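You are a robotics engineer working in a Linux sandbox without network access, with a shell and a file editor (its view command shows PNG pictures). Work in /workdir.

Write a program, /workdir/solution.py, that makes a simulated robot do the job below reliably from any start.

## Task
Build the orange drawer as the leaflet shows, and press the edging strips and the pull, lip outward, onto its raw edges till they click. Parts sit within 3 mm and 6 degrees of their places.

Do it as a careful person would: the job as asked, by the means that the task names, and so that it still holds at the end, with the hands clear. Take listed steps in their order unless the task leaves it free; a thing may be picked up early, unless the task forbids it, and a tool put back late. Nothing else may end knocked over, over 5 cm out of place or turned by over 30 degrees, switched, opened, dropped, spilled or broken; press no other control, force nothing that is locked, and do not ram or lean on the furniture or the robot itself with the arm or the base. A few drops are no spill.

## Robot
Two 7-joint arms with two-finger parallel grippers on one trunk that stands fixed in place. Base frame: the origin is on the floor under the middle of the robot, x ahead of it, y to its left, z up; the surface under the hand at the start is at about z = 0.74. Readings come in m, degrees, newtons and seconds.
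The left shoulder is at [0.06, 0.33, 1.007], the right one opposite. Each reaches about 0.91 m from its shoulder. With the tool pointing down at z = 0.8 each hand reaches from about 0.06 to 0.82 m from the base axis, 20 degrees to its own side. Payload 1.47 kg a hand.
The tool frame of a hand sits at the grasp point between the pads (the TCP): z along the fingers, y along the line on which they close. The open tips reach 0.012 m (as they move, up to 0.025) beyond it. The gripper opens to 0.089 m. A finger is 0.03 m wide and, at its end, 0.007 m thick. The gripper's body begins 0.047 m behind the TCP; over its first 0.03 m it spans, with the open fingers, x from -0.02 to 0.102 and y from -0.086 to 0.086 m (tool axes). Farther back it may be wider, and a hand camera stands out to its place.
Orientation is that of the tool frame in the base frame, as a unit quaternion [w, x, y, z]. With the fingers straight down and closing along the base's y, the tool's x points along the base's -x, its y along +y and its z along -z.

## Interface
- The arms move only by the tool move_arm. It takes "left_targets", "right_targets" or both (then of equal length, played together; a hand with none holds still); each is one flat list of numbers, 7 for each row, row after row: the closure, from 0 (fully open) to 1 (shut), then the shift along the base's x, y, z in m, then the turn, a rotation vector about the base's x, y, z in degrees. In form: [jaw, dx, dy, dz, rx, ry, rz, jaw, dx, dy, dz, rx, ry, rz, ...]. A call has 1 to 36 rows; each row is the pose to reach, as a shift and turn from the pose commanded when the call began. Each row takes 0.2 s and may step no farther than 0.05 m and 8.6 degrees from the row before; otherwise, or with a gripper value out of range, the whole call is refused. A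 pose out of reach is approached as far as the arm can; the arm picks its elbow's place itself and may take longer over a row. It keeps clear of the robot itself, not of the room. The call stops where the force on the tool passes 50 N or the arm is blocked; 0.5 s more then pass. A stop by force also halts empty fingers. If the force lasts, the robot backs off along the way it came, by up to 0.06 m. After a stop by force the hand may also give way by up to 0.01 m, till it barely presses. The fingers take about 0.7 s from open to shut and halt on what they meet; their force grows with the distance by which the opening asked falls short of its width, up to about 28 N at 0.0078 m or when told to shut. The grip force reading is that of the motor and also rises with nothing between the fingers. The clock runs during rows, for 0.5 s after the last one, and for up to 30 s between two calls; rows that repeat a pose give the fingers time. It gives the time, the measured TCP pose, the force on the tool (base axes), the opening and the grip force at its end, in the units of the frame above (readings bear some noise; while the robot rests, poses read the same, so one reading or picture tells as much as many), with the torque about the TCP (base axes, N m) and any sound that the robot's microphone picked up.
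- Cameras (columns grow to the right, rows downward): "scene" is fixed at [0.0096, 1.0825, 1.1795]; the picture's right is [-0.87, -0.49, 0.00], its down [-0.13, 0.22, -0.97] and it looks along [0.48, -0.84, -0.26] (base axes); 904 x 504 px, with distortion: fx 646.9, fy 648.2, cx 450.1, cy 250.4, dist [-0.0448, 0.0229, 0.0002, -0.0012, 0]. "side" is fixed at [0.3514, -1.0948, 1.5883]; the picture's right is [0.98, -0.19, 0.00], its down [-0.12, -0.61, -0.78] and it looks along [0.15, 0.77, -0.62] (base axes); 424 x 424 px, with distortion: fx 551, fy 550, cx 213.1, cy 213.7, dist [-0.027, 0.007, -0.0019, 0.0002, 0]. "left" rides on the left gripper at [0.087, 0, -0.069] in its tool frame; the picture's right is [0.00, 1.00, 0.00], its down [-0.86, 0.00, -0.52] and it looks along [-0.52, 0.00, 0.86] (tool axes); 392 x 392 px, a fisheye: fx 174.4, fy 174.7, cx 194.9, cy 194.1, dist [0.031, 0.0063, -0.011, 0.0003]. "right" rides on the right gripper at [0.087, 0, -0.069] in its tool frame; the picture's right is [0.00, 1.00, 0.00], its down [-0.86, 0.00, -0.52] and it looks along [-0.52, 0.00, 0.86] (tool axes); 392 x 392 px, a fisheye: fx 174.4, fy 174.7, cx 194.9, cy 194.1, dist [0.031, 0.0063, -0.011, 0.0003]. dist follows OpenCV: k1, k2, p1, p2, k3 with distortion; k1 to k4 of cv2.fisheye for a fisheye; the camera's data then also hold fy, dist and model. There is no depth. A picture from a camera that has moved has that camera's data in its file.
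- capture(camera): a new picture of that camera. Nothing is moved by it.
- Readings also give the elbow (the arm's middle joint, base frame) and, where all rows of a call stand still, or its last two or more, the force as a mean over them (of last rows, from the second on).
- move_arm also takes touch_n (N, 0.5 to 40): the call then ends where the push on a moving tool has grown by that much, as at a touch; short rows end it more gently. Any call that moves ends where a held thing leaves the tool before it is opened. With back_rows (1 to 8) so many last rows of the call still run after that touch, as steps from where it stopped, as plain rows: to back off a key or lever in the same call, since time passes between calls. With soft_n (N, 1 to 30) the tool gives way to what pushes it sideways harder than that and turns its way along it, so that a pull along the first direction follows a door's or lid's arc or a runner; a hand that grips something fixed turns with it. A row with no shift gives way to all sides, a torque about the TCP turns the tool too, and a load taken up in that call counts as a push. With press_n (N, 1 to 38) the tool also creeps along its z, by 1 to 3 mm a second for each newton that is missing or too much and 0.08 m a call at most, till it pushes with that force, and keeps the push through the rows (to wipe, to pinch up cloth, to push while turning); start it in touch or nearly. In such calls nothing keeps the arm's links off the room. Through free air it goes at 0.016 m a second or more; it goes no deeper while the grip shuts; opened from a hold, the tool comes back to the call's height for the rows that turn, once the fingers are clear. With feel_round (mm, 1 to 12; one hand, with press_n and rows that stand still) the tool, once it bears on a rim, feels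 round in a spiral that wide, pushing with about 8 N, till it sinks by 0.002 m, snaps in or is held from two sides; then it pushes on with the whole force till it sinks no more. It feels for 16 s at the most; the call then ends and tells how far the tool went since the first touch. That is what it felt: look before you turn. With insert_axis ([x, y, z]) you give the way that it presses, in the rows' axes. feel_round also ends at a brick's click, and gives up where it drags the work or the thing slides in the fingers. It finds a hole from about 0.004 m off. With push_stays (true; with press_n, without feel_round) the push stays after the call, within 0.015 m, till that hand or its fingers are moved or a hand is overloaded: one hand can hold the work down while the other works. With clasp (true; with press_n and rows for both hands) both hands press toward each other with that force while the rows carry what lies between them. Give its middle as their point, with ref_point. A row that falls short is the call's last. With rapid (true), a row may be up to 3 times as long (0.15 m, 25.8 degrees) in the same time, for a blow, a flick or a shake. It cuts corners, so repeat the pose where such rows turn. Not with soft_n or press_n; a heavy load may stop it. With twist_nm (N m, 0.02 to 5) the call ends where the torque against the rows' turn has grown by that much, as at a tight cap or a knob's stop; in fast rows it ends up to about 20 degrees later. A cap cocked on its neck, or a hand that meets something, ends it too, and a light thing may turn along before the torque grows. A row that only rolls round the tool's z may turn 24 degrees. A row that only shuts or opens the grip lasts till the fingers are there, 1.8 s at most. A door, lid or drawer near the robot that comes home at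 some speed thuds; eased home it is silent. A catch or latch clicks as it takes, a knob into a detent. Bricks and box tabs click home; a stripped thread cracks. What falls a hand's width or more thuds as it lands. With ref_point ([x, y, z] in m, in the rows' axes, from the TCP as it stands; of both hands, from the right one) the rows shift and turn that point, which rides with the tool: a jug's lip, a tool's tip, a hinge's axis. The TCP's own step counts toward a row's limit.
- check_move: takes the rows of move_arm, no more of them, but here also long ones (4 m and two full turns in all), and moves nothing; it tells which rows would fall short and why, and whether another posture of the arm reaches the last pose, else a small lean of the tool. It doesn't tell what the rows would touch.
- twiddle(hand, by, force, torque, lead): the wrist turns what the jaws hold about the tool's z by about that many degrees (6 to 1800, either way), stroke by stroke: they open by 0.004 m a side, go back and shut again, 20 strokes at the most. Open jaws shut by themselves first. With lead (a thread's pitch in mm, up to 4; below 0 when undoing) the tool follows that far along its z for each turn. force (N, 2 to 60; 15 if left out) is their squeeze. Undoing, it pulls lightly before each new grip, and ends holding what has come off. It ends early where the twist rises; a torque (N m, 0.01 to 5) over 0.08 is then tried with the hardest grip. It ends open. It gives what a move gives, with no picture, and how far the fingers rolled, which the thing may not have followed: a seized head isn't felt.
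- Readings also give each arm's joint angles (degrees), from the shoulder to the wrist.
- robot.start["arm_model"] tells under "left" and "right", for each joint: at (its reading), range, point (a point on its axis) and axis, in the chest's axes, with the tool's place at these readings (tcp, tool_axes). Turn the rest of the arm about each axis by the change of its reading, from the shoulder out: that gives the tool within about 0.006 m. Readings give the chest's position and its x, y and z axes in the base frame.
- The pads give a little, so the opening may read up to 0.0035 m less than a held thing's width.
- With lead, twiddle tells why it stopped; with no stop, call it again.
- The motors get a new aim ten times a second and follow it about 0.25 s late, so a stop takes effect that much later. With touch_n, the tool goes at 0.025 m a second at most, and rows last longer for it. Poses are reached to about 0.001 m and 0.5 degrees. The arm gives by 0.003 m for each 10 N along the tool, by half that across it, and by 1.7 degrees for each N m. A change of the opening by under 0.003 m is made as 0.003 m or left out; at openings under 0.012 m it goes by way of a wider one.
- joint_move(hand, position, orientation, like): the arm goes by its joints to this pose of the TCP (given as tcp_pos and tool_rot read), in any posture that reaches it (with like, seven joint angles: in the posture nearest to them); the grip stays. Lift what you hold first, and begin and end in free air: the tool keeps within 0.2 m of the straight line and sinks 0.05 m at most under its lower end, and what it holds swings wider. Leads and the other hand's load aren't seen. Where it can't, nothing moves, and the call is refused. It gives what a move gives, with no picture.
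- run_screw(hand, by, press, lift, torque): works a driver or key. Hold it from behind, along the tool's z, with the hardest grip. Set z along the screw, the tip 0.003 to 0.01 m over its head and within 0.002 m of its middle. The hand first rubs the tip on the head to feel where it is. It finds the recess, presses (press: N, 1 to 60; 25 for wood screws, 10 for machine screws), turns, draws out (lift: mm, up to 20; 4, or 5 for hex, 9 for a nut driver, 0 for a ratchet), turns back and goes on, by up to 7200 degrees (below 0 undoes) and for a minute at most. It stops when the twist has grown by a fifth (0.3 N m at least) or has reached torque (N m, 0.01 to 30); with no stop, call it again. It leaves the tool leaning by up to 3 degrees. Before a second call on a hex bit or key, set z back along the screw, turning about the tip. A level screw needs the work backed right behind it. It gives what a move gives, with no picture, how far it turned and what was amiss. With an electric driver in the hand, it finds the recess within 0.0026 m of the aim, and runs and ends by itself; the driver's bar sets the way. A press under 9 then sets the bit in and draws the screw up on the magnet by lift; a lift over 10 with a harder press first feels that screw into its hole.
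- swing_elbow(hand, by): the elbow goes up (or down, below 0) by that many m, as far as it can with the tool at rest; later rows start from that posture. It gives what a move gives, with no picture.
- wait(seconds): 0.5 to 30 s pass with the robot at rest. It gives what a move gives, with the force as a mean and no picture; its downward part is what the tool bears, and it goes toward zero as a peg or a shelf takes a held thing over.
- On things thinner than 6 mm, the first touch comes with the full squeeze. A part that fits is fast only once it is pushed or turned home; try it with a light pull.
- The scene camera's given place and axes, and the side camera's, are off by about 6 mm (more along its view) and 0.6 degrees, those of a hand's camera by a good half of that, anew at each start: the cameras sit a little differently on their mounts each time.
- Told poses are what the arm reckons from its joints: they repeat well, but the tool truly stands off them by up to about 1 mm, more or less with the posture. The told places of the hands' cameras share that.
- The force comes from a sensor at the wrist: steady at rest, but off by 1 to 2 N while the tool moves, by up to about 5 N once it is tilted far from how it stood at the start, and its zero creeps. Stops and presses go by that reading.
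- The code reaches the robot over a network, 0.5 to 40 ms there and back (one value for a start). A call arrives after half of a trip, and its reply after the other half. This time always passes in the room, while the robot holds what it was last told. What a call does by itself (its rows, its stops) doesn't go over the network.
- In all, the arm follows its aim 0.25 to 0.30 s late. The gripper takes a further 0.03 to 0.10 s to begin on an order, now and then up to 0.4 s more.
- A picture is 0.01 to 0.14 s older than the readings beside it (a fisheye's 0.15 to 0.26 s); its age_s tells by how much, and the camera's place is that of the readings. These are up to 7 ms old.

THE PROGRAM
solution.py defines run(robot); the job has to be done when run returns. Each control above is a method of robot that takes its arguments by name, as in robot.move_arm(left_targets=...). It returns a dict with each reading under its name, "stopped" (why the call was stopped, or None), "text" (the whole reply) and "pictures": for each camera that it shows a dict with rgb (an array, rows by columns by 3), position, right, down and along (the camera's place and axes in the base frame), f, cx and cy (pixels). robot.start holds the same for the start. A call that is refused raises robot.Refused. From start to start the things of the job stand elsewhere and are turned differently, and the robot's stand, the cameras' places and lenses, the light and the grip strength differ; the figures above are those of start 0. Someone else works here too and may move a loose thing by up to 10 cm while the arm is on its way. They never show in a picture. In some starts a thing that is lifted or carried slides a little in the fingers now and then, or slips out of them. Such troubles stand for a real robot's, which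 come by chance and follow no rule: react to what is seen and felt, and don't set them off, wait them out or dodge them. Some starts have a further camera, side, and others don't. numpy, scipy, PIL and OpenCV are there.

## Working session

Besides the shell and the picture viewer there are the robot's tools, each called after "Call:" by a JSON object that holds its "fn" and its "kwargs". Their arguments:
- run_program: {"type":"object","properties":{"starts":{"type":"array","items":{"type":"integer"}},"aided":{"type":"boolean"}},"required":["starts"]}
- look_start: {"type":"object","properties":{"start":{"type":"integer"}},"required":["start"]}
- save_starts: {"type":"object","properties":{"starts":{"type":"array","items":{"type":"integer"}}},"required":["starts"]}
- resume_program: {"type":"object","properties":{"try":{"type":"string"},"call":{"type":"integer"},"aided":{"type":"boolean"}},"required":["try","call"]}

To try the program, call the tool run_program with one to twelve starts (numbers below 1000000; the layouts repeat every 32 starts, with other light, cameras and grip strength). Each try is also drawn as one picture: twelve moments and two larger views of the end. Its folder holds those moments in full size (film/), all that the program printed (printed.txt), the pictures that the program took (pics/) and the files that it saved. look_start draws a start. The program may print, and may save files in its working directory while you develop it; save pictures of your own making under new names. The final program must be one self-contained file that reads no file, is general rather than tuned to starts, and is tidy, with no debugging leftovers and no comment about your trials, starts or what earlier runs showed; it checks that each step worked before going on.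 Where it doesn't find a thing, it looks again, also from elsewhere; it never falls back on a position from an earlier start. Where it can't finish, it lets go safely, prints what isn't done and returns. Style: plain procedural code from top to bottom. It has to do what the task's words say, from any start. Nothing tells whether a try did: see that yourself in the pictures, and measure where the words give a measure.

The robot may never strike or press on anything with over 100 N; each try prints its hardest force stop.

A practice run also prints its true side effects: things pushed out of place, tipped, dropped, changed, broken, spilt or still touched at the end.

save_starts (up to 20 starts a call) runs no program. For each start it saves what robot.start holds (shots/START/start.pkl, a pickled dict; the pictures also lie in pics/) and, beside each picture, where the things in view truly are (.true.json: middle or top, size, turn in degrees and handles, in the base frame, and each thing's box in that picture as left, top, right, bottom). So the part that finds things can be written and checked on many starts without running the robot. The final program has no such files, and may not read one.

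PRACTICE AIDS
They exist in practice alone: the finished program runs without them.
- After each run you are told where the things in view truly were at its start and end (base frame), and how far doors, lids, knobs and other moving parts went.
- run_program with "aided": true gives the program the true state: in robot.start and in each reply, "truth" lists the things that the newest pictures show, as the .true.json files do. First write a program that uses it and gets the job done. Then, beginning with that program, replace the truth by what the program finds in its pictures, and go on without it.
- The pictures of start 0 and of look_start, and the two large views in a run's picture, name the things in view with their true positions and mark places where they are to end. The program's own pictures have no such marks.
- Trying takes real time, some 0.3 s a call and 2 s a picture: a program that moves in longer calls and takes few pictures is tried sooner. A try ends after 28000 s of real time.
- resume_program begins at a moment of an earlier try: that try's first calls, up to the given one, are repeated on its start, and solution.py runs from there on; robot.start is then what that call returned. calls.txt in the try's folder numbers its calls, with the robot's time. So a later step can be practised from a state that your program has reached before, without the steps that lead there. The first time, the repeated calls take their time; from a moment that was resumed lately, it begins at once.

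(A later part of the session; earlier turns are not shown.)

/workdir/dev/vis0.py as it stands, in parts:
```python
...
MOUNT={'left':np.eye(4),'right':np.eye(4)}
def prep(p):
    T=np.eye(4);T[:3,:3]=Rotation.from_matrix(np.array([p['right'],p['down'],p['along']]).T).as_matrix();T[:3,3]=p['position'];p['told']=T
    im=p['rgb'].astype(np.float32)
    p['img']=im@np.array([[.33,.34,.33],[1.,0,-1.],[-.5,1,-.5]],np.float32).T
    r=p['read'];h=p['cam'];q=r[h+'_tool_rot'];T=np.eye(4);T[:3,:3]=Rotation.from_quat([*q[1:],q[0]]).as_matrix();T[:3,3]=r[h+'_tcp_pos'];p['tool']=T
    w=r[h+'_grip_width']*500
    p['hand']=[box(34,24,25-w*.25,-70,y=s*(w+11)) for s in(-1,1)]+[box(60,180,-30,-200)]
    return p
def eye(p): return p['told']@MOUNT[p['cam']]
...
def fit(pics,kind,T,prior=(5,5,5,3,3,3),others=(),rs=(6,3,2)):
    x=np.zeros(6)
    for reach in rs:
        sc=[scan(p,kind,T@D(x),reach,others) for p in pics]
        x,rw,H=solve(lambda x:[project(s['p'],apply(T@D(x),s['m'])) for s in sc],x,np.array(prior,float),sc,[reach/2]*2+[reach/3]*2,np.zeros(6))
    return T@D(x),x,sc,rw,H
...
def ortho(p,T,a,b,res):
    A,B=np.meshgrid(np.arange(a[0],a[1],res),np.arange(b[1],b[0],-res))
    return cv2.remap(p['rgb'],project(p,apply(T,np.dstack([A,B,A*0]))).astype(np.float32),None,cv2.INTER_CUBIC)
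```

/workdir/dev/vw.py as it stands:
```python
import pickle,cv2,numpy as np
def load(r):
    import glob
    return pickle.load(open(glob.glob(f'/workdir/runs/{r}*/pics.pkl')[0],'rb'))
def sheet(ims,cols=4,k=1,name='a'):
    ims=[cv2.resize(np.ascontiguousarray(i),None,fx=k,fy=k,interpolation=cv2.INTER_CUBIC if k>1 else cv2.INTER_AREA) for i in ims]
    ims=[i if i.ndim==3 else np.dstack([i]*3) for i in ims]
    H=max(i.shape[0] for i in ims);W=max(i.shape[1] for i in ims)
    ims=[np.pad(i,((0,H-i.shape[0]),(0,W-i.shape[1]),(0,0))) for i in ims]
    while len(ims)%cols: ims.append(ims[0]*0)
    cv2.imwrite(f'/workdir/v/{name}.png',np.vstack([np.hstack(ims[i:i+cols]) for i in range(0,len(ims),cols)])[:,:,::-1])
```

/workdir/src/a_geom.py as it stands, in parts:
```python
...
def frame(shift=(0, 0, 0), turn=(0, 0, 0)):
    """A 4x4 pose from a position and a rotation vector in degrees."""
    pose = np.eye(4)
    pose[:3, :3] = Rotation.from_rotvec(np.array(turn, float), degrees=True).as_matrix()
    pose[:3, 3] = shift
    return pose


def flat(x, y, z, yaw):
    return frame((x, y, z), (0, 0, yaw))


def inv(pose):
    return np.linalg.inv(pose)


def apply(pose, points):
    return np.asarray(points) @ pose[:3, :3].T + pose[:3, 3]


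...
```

View /workdir/v/a.png

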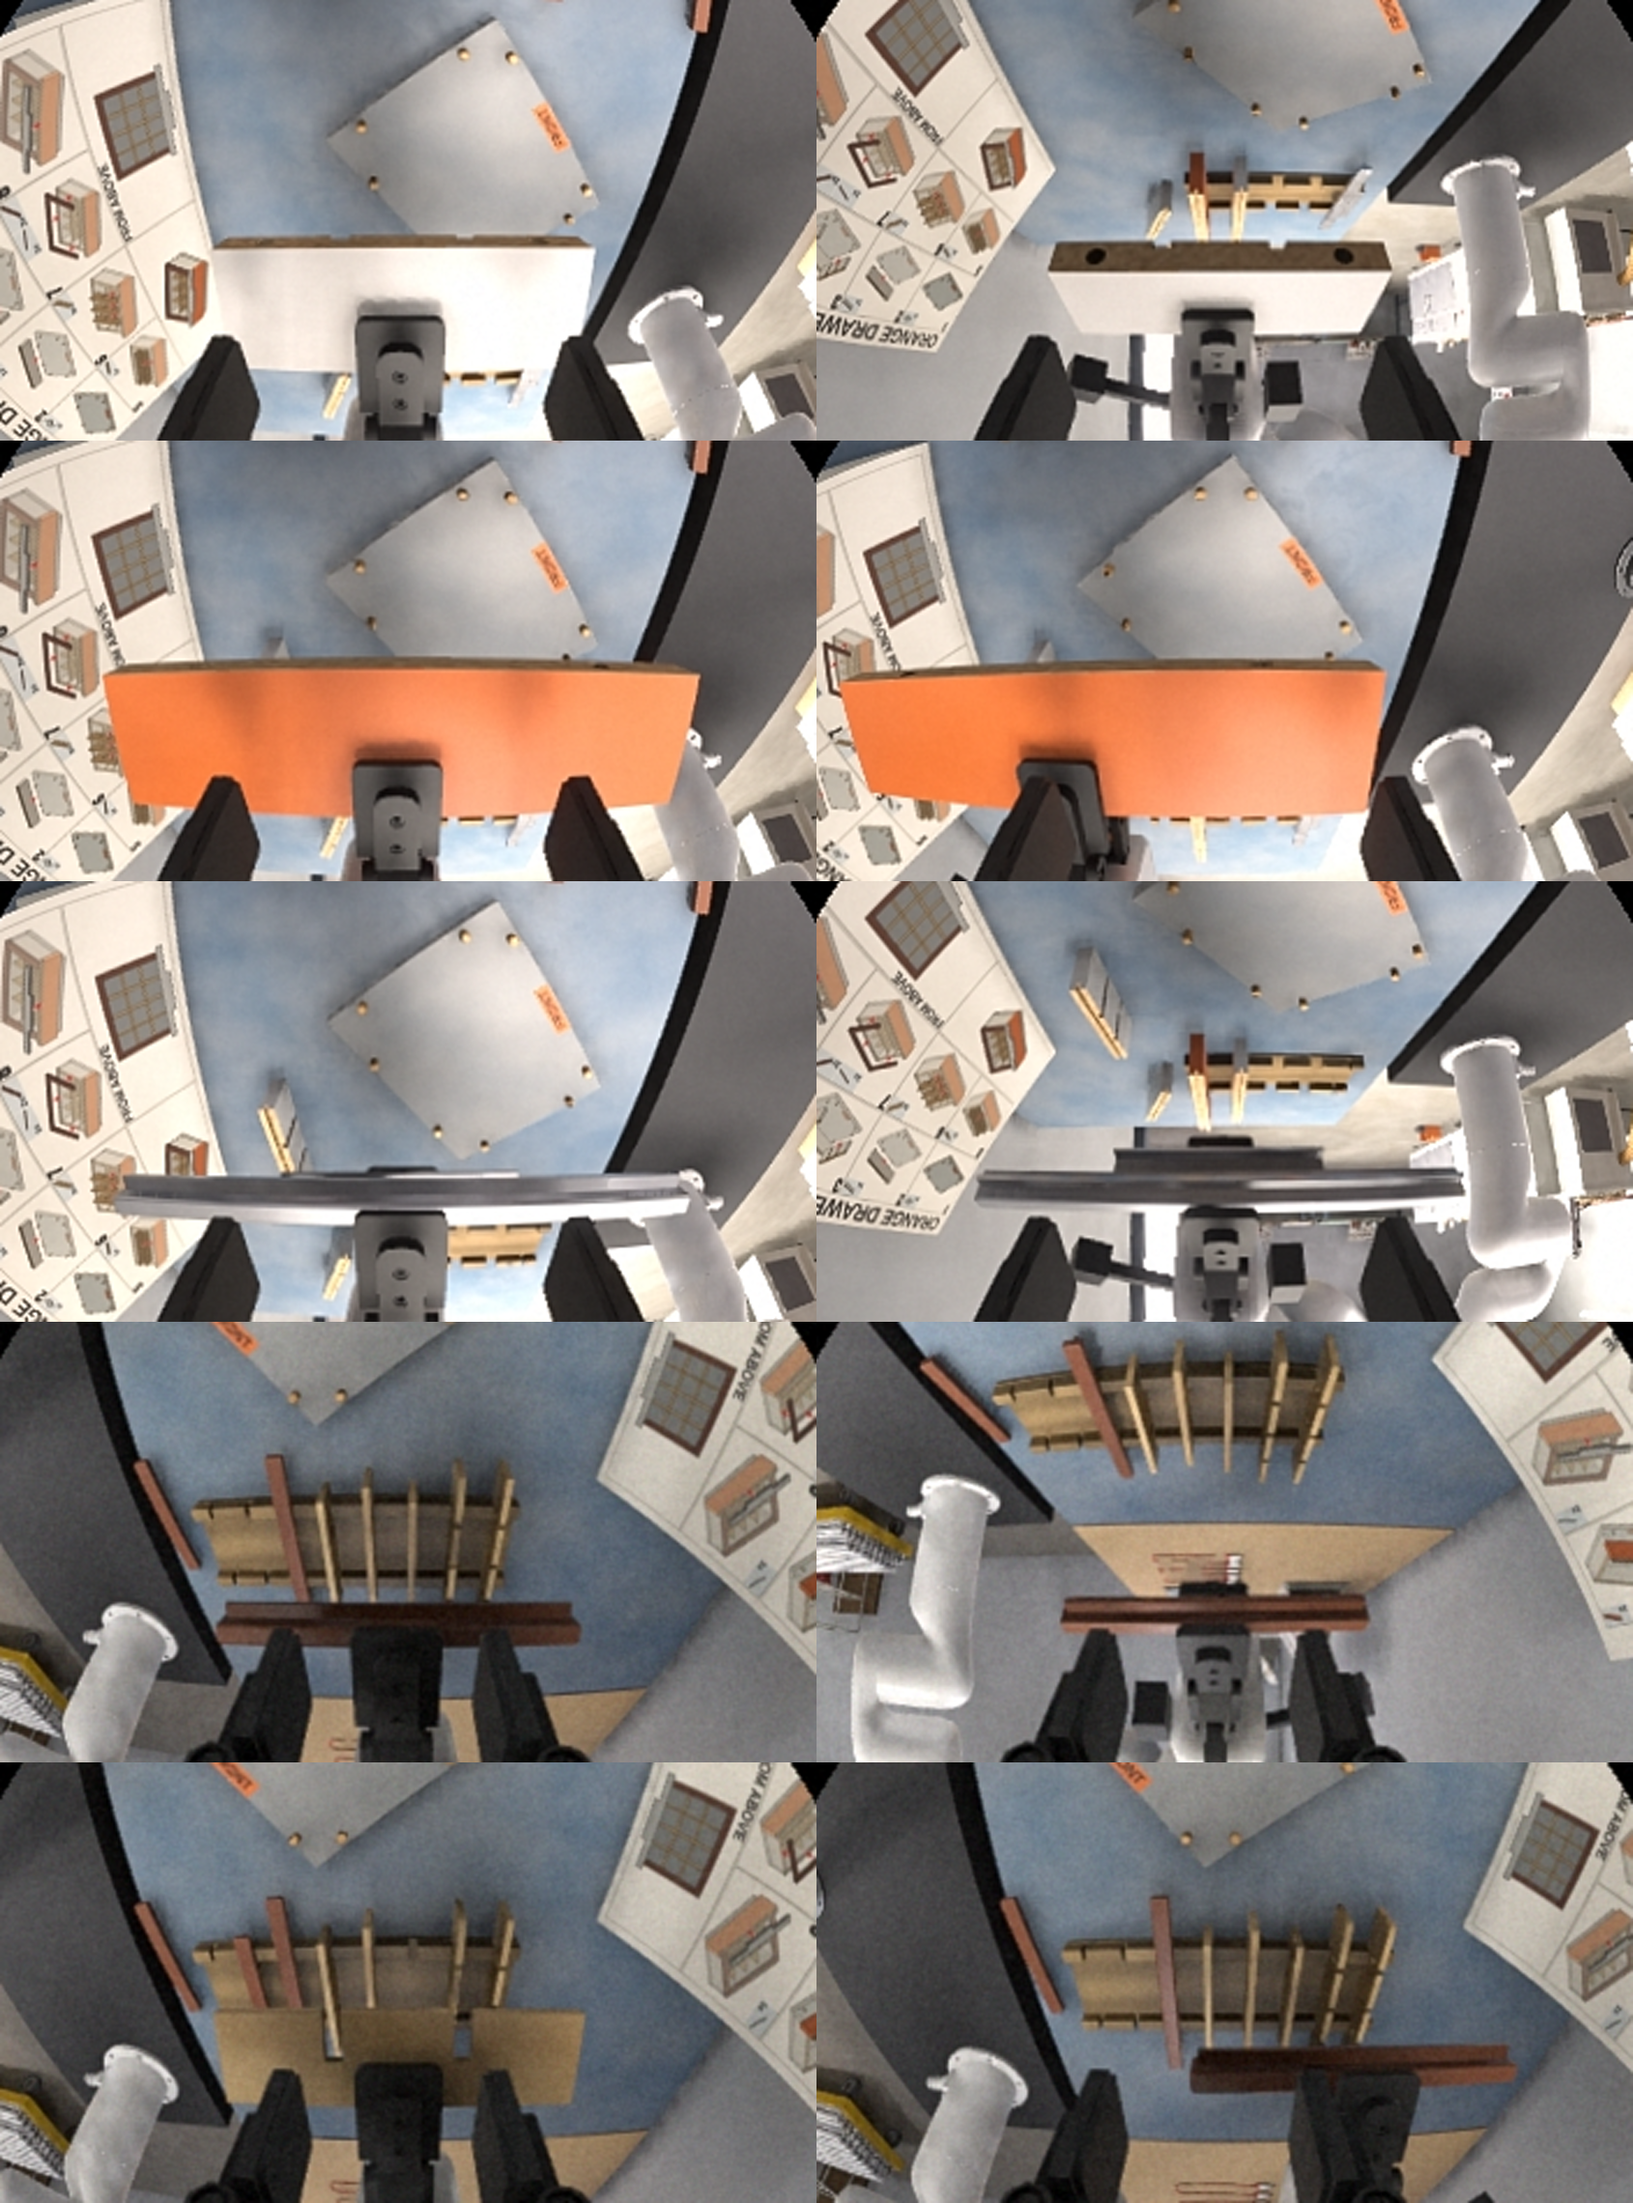

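View /workdir/v/b.png

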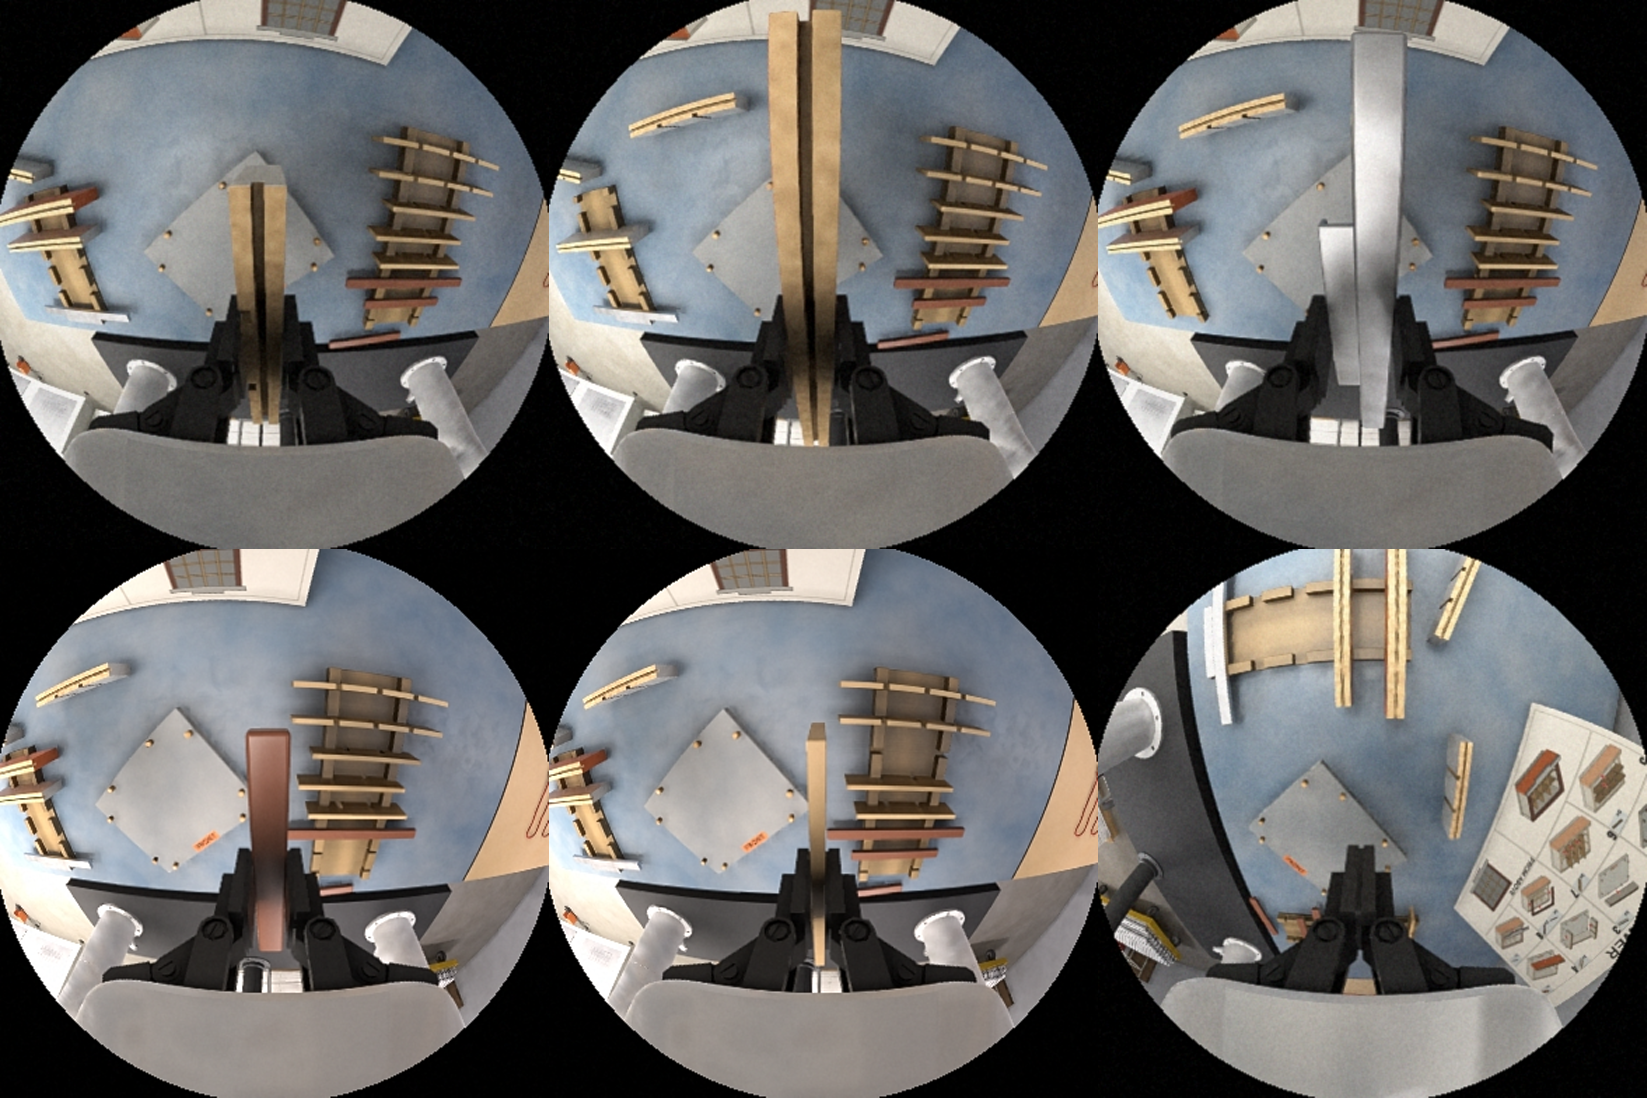

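```bash
cd /workdir/dev; cat > m4.py <<'E'
from vis0 import *
P4,O,M=pickle.load(open('b4.pkl','rb'));MOUNT.update(M)
P=[prep(p) for p in load('005')]
def tool(p,h):
    r=p['read'];q=r[h+'_tool_rot'];T=np.eye(4);T[:3,:3]=Rotation.from_quat([*q[1:],q[0]]).as_matrix();T[:3,3]=r[h+'_tcp_pos'];return T
def grid(im,a,b,res):
    im=np.clip(255*(im/255.)**.7,0,255).astype(np.uint8)
    for x in range(int(np.ceil(a[0]*200)),int(a[1]*200)+1):
        for y in range(int(np.ceil(b[0]*200)),int(b[1]*200)+1):
            cv2.circle(im,(round((x/200-a[0])/res),round((b[1]-y/200)/res)),1+(y==0),(0,255,0),-1)
    return im
ims=[]
def o(p,T,a,b): ims.append(grid(ortho(p,T,a,b,.00012),a,b,.00012))
for i,k,g in((8,'side',frame((0,0,0),(180,0,0))),(16,'pull',frame((0,-.0065,.017),(0,180,0))@frame((0,.013,0))@flat(0,-.013,0,180)),(20,'short strip',frame((0,0,.016),(180,0,0))),(24,'short divider',frame((0,0,.006),(180,0,0)))):
    p=P[i];best=[]
    for f in (0,180):
        T,x,sc,rw,H=fit([p],k,p['tool']@g@flat(0,0,0,f),(2,1,1.5,.2,1,.5));best.append((rw[0][1].mean(),T,x,H))
    w,T,x,H=max(best,key=lambda b:b[0]);print(k,[b[0] for b in best],x,np.sqrt(np.diag(np.linalg.inv(H))))
    G=inv(p['tool'])@T
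    Ts=[fit([P[i+j]],k,tool(P[i+j],p['cam'])@G,(1,1,1,.3,.3,.3),rs=(3,2))[0] for j in(1,2,3)]
    s=np.sign(apply(inv(Ts[0]),eye(P[i+1])[:3,3])[1]);X=frame(turn=(90,0,0))
    if k=='side': o(P[i+3],Ts[2]@frame((0,0,-.05)),(.015,.075),(-.015,.015)); o(P4[9],O[-1][1],(-.03,.03),(-.015,.015))
    if k=='short strip': o(P[i+2],Ts[1]@frame((0,s*.008,0))@X,(.02,.08),(-.025,.005));o(P[i+2],Ts[1]@frame((0,s*.008,0))@X,(-.08,-.02),(-.025,.005));o(p,T,(.02,.08),(-.015,.015));o(P[i+3],Ts[2]@frame((0,0,-.015)),(.02,.08),(-.015,.015))
    if k=='pull': o(P[i+2],Ts[1]@frame((0,s*.009,0))@X,(.02,.08),(-.025,.005));o(p,T,(.02,.08),(-.028,.012));o(p,T@frame((.05,0,0))@frame(turn=(0,0,90))@X,(-.04,.02),(-.025,.005));o(P[i+3],Ts[2]@frame((0,0,-.008)),(.02,.08),(-.028,.012))
    if k=='short divider': o(P[i+1],Ts[0]@frame((0,s*.003,0))@X,(-.03,.03),(-.045,-.01));o(P4[22],O[3][1],(-.005,.055),(-.015,.015))
sheet(ims,3)
E
python3 m4.py
```

```text
side [np.float64(0.673295799217288), np.float64(0.6636990195319517)] [-1.77  -0.955 -1.296 -0.03   0.053 -0.013] [0.086 0.079 0.267 0.141 0.175 0.087]
pull [np.float64(0.28845807738347434), np.float64(0.5396821045888177)] [-1.809 -3.157 -4.449 -0.032 -3.513  0.182] [0.265 0.103 1.055 0.199 0.617 0.077]
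short strip [np.float64(0.8400324884030252), np.float64(0.8400644924366347)] [ 1.186 -0.489 -0.906  0.025 -2.553 -0.518] [0.132 0.138 0.73  0.2   0.617 0.157]
short divider [np.float64(0.8977544607871932), np.float64(0.8977544789942554)] [ 1.749  0.021 -1.263 -0.04  -0.026 -0.223] [0.206 0.172 0.968 0.163 0.321 0.174]
```

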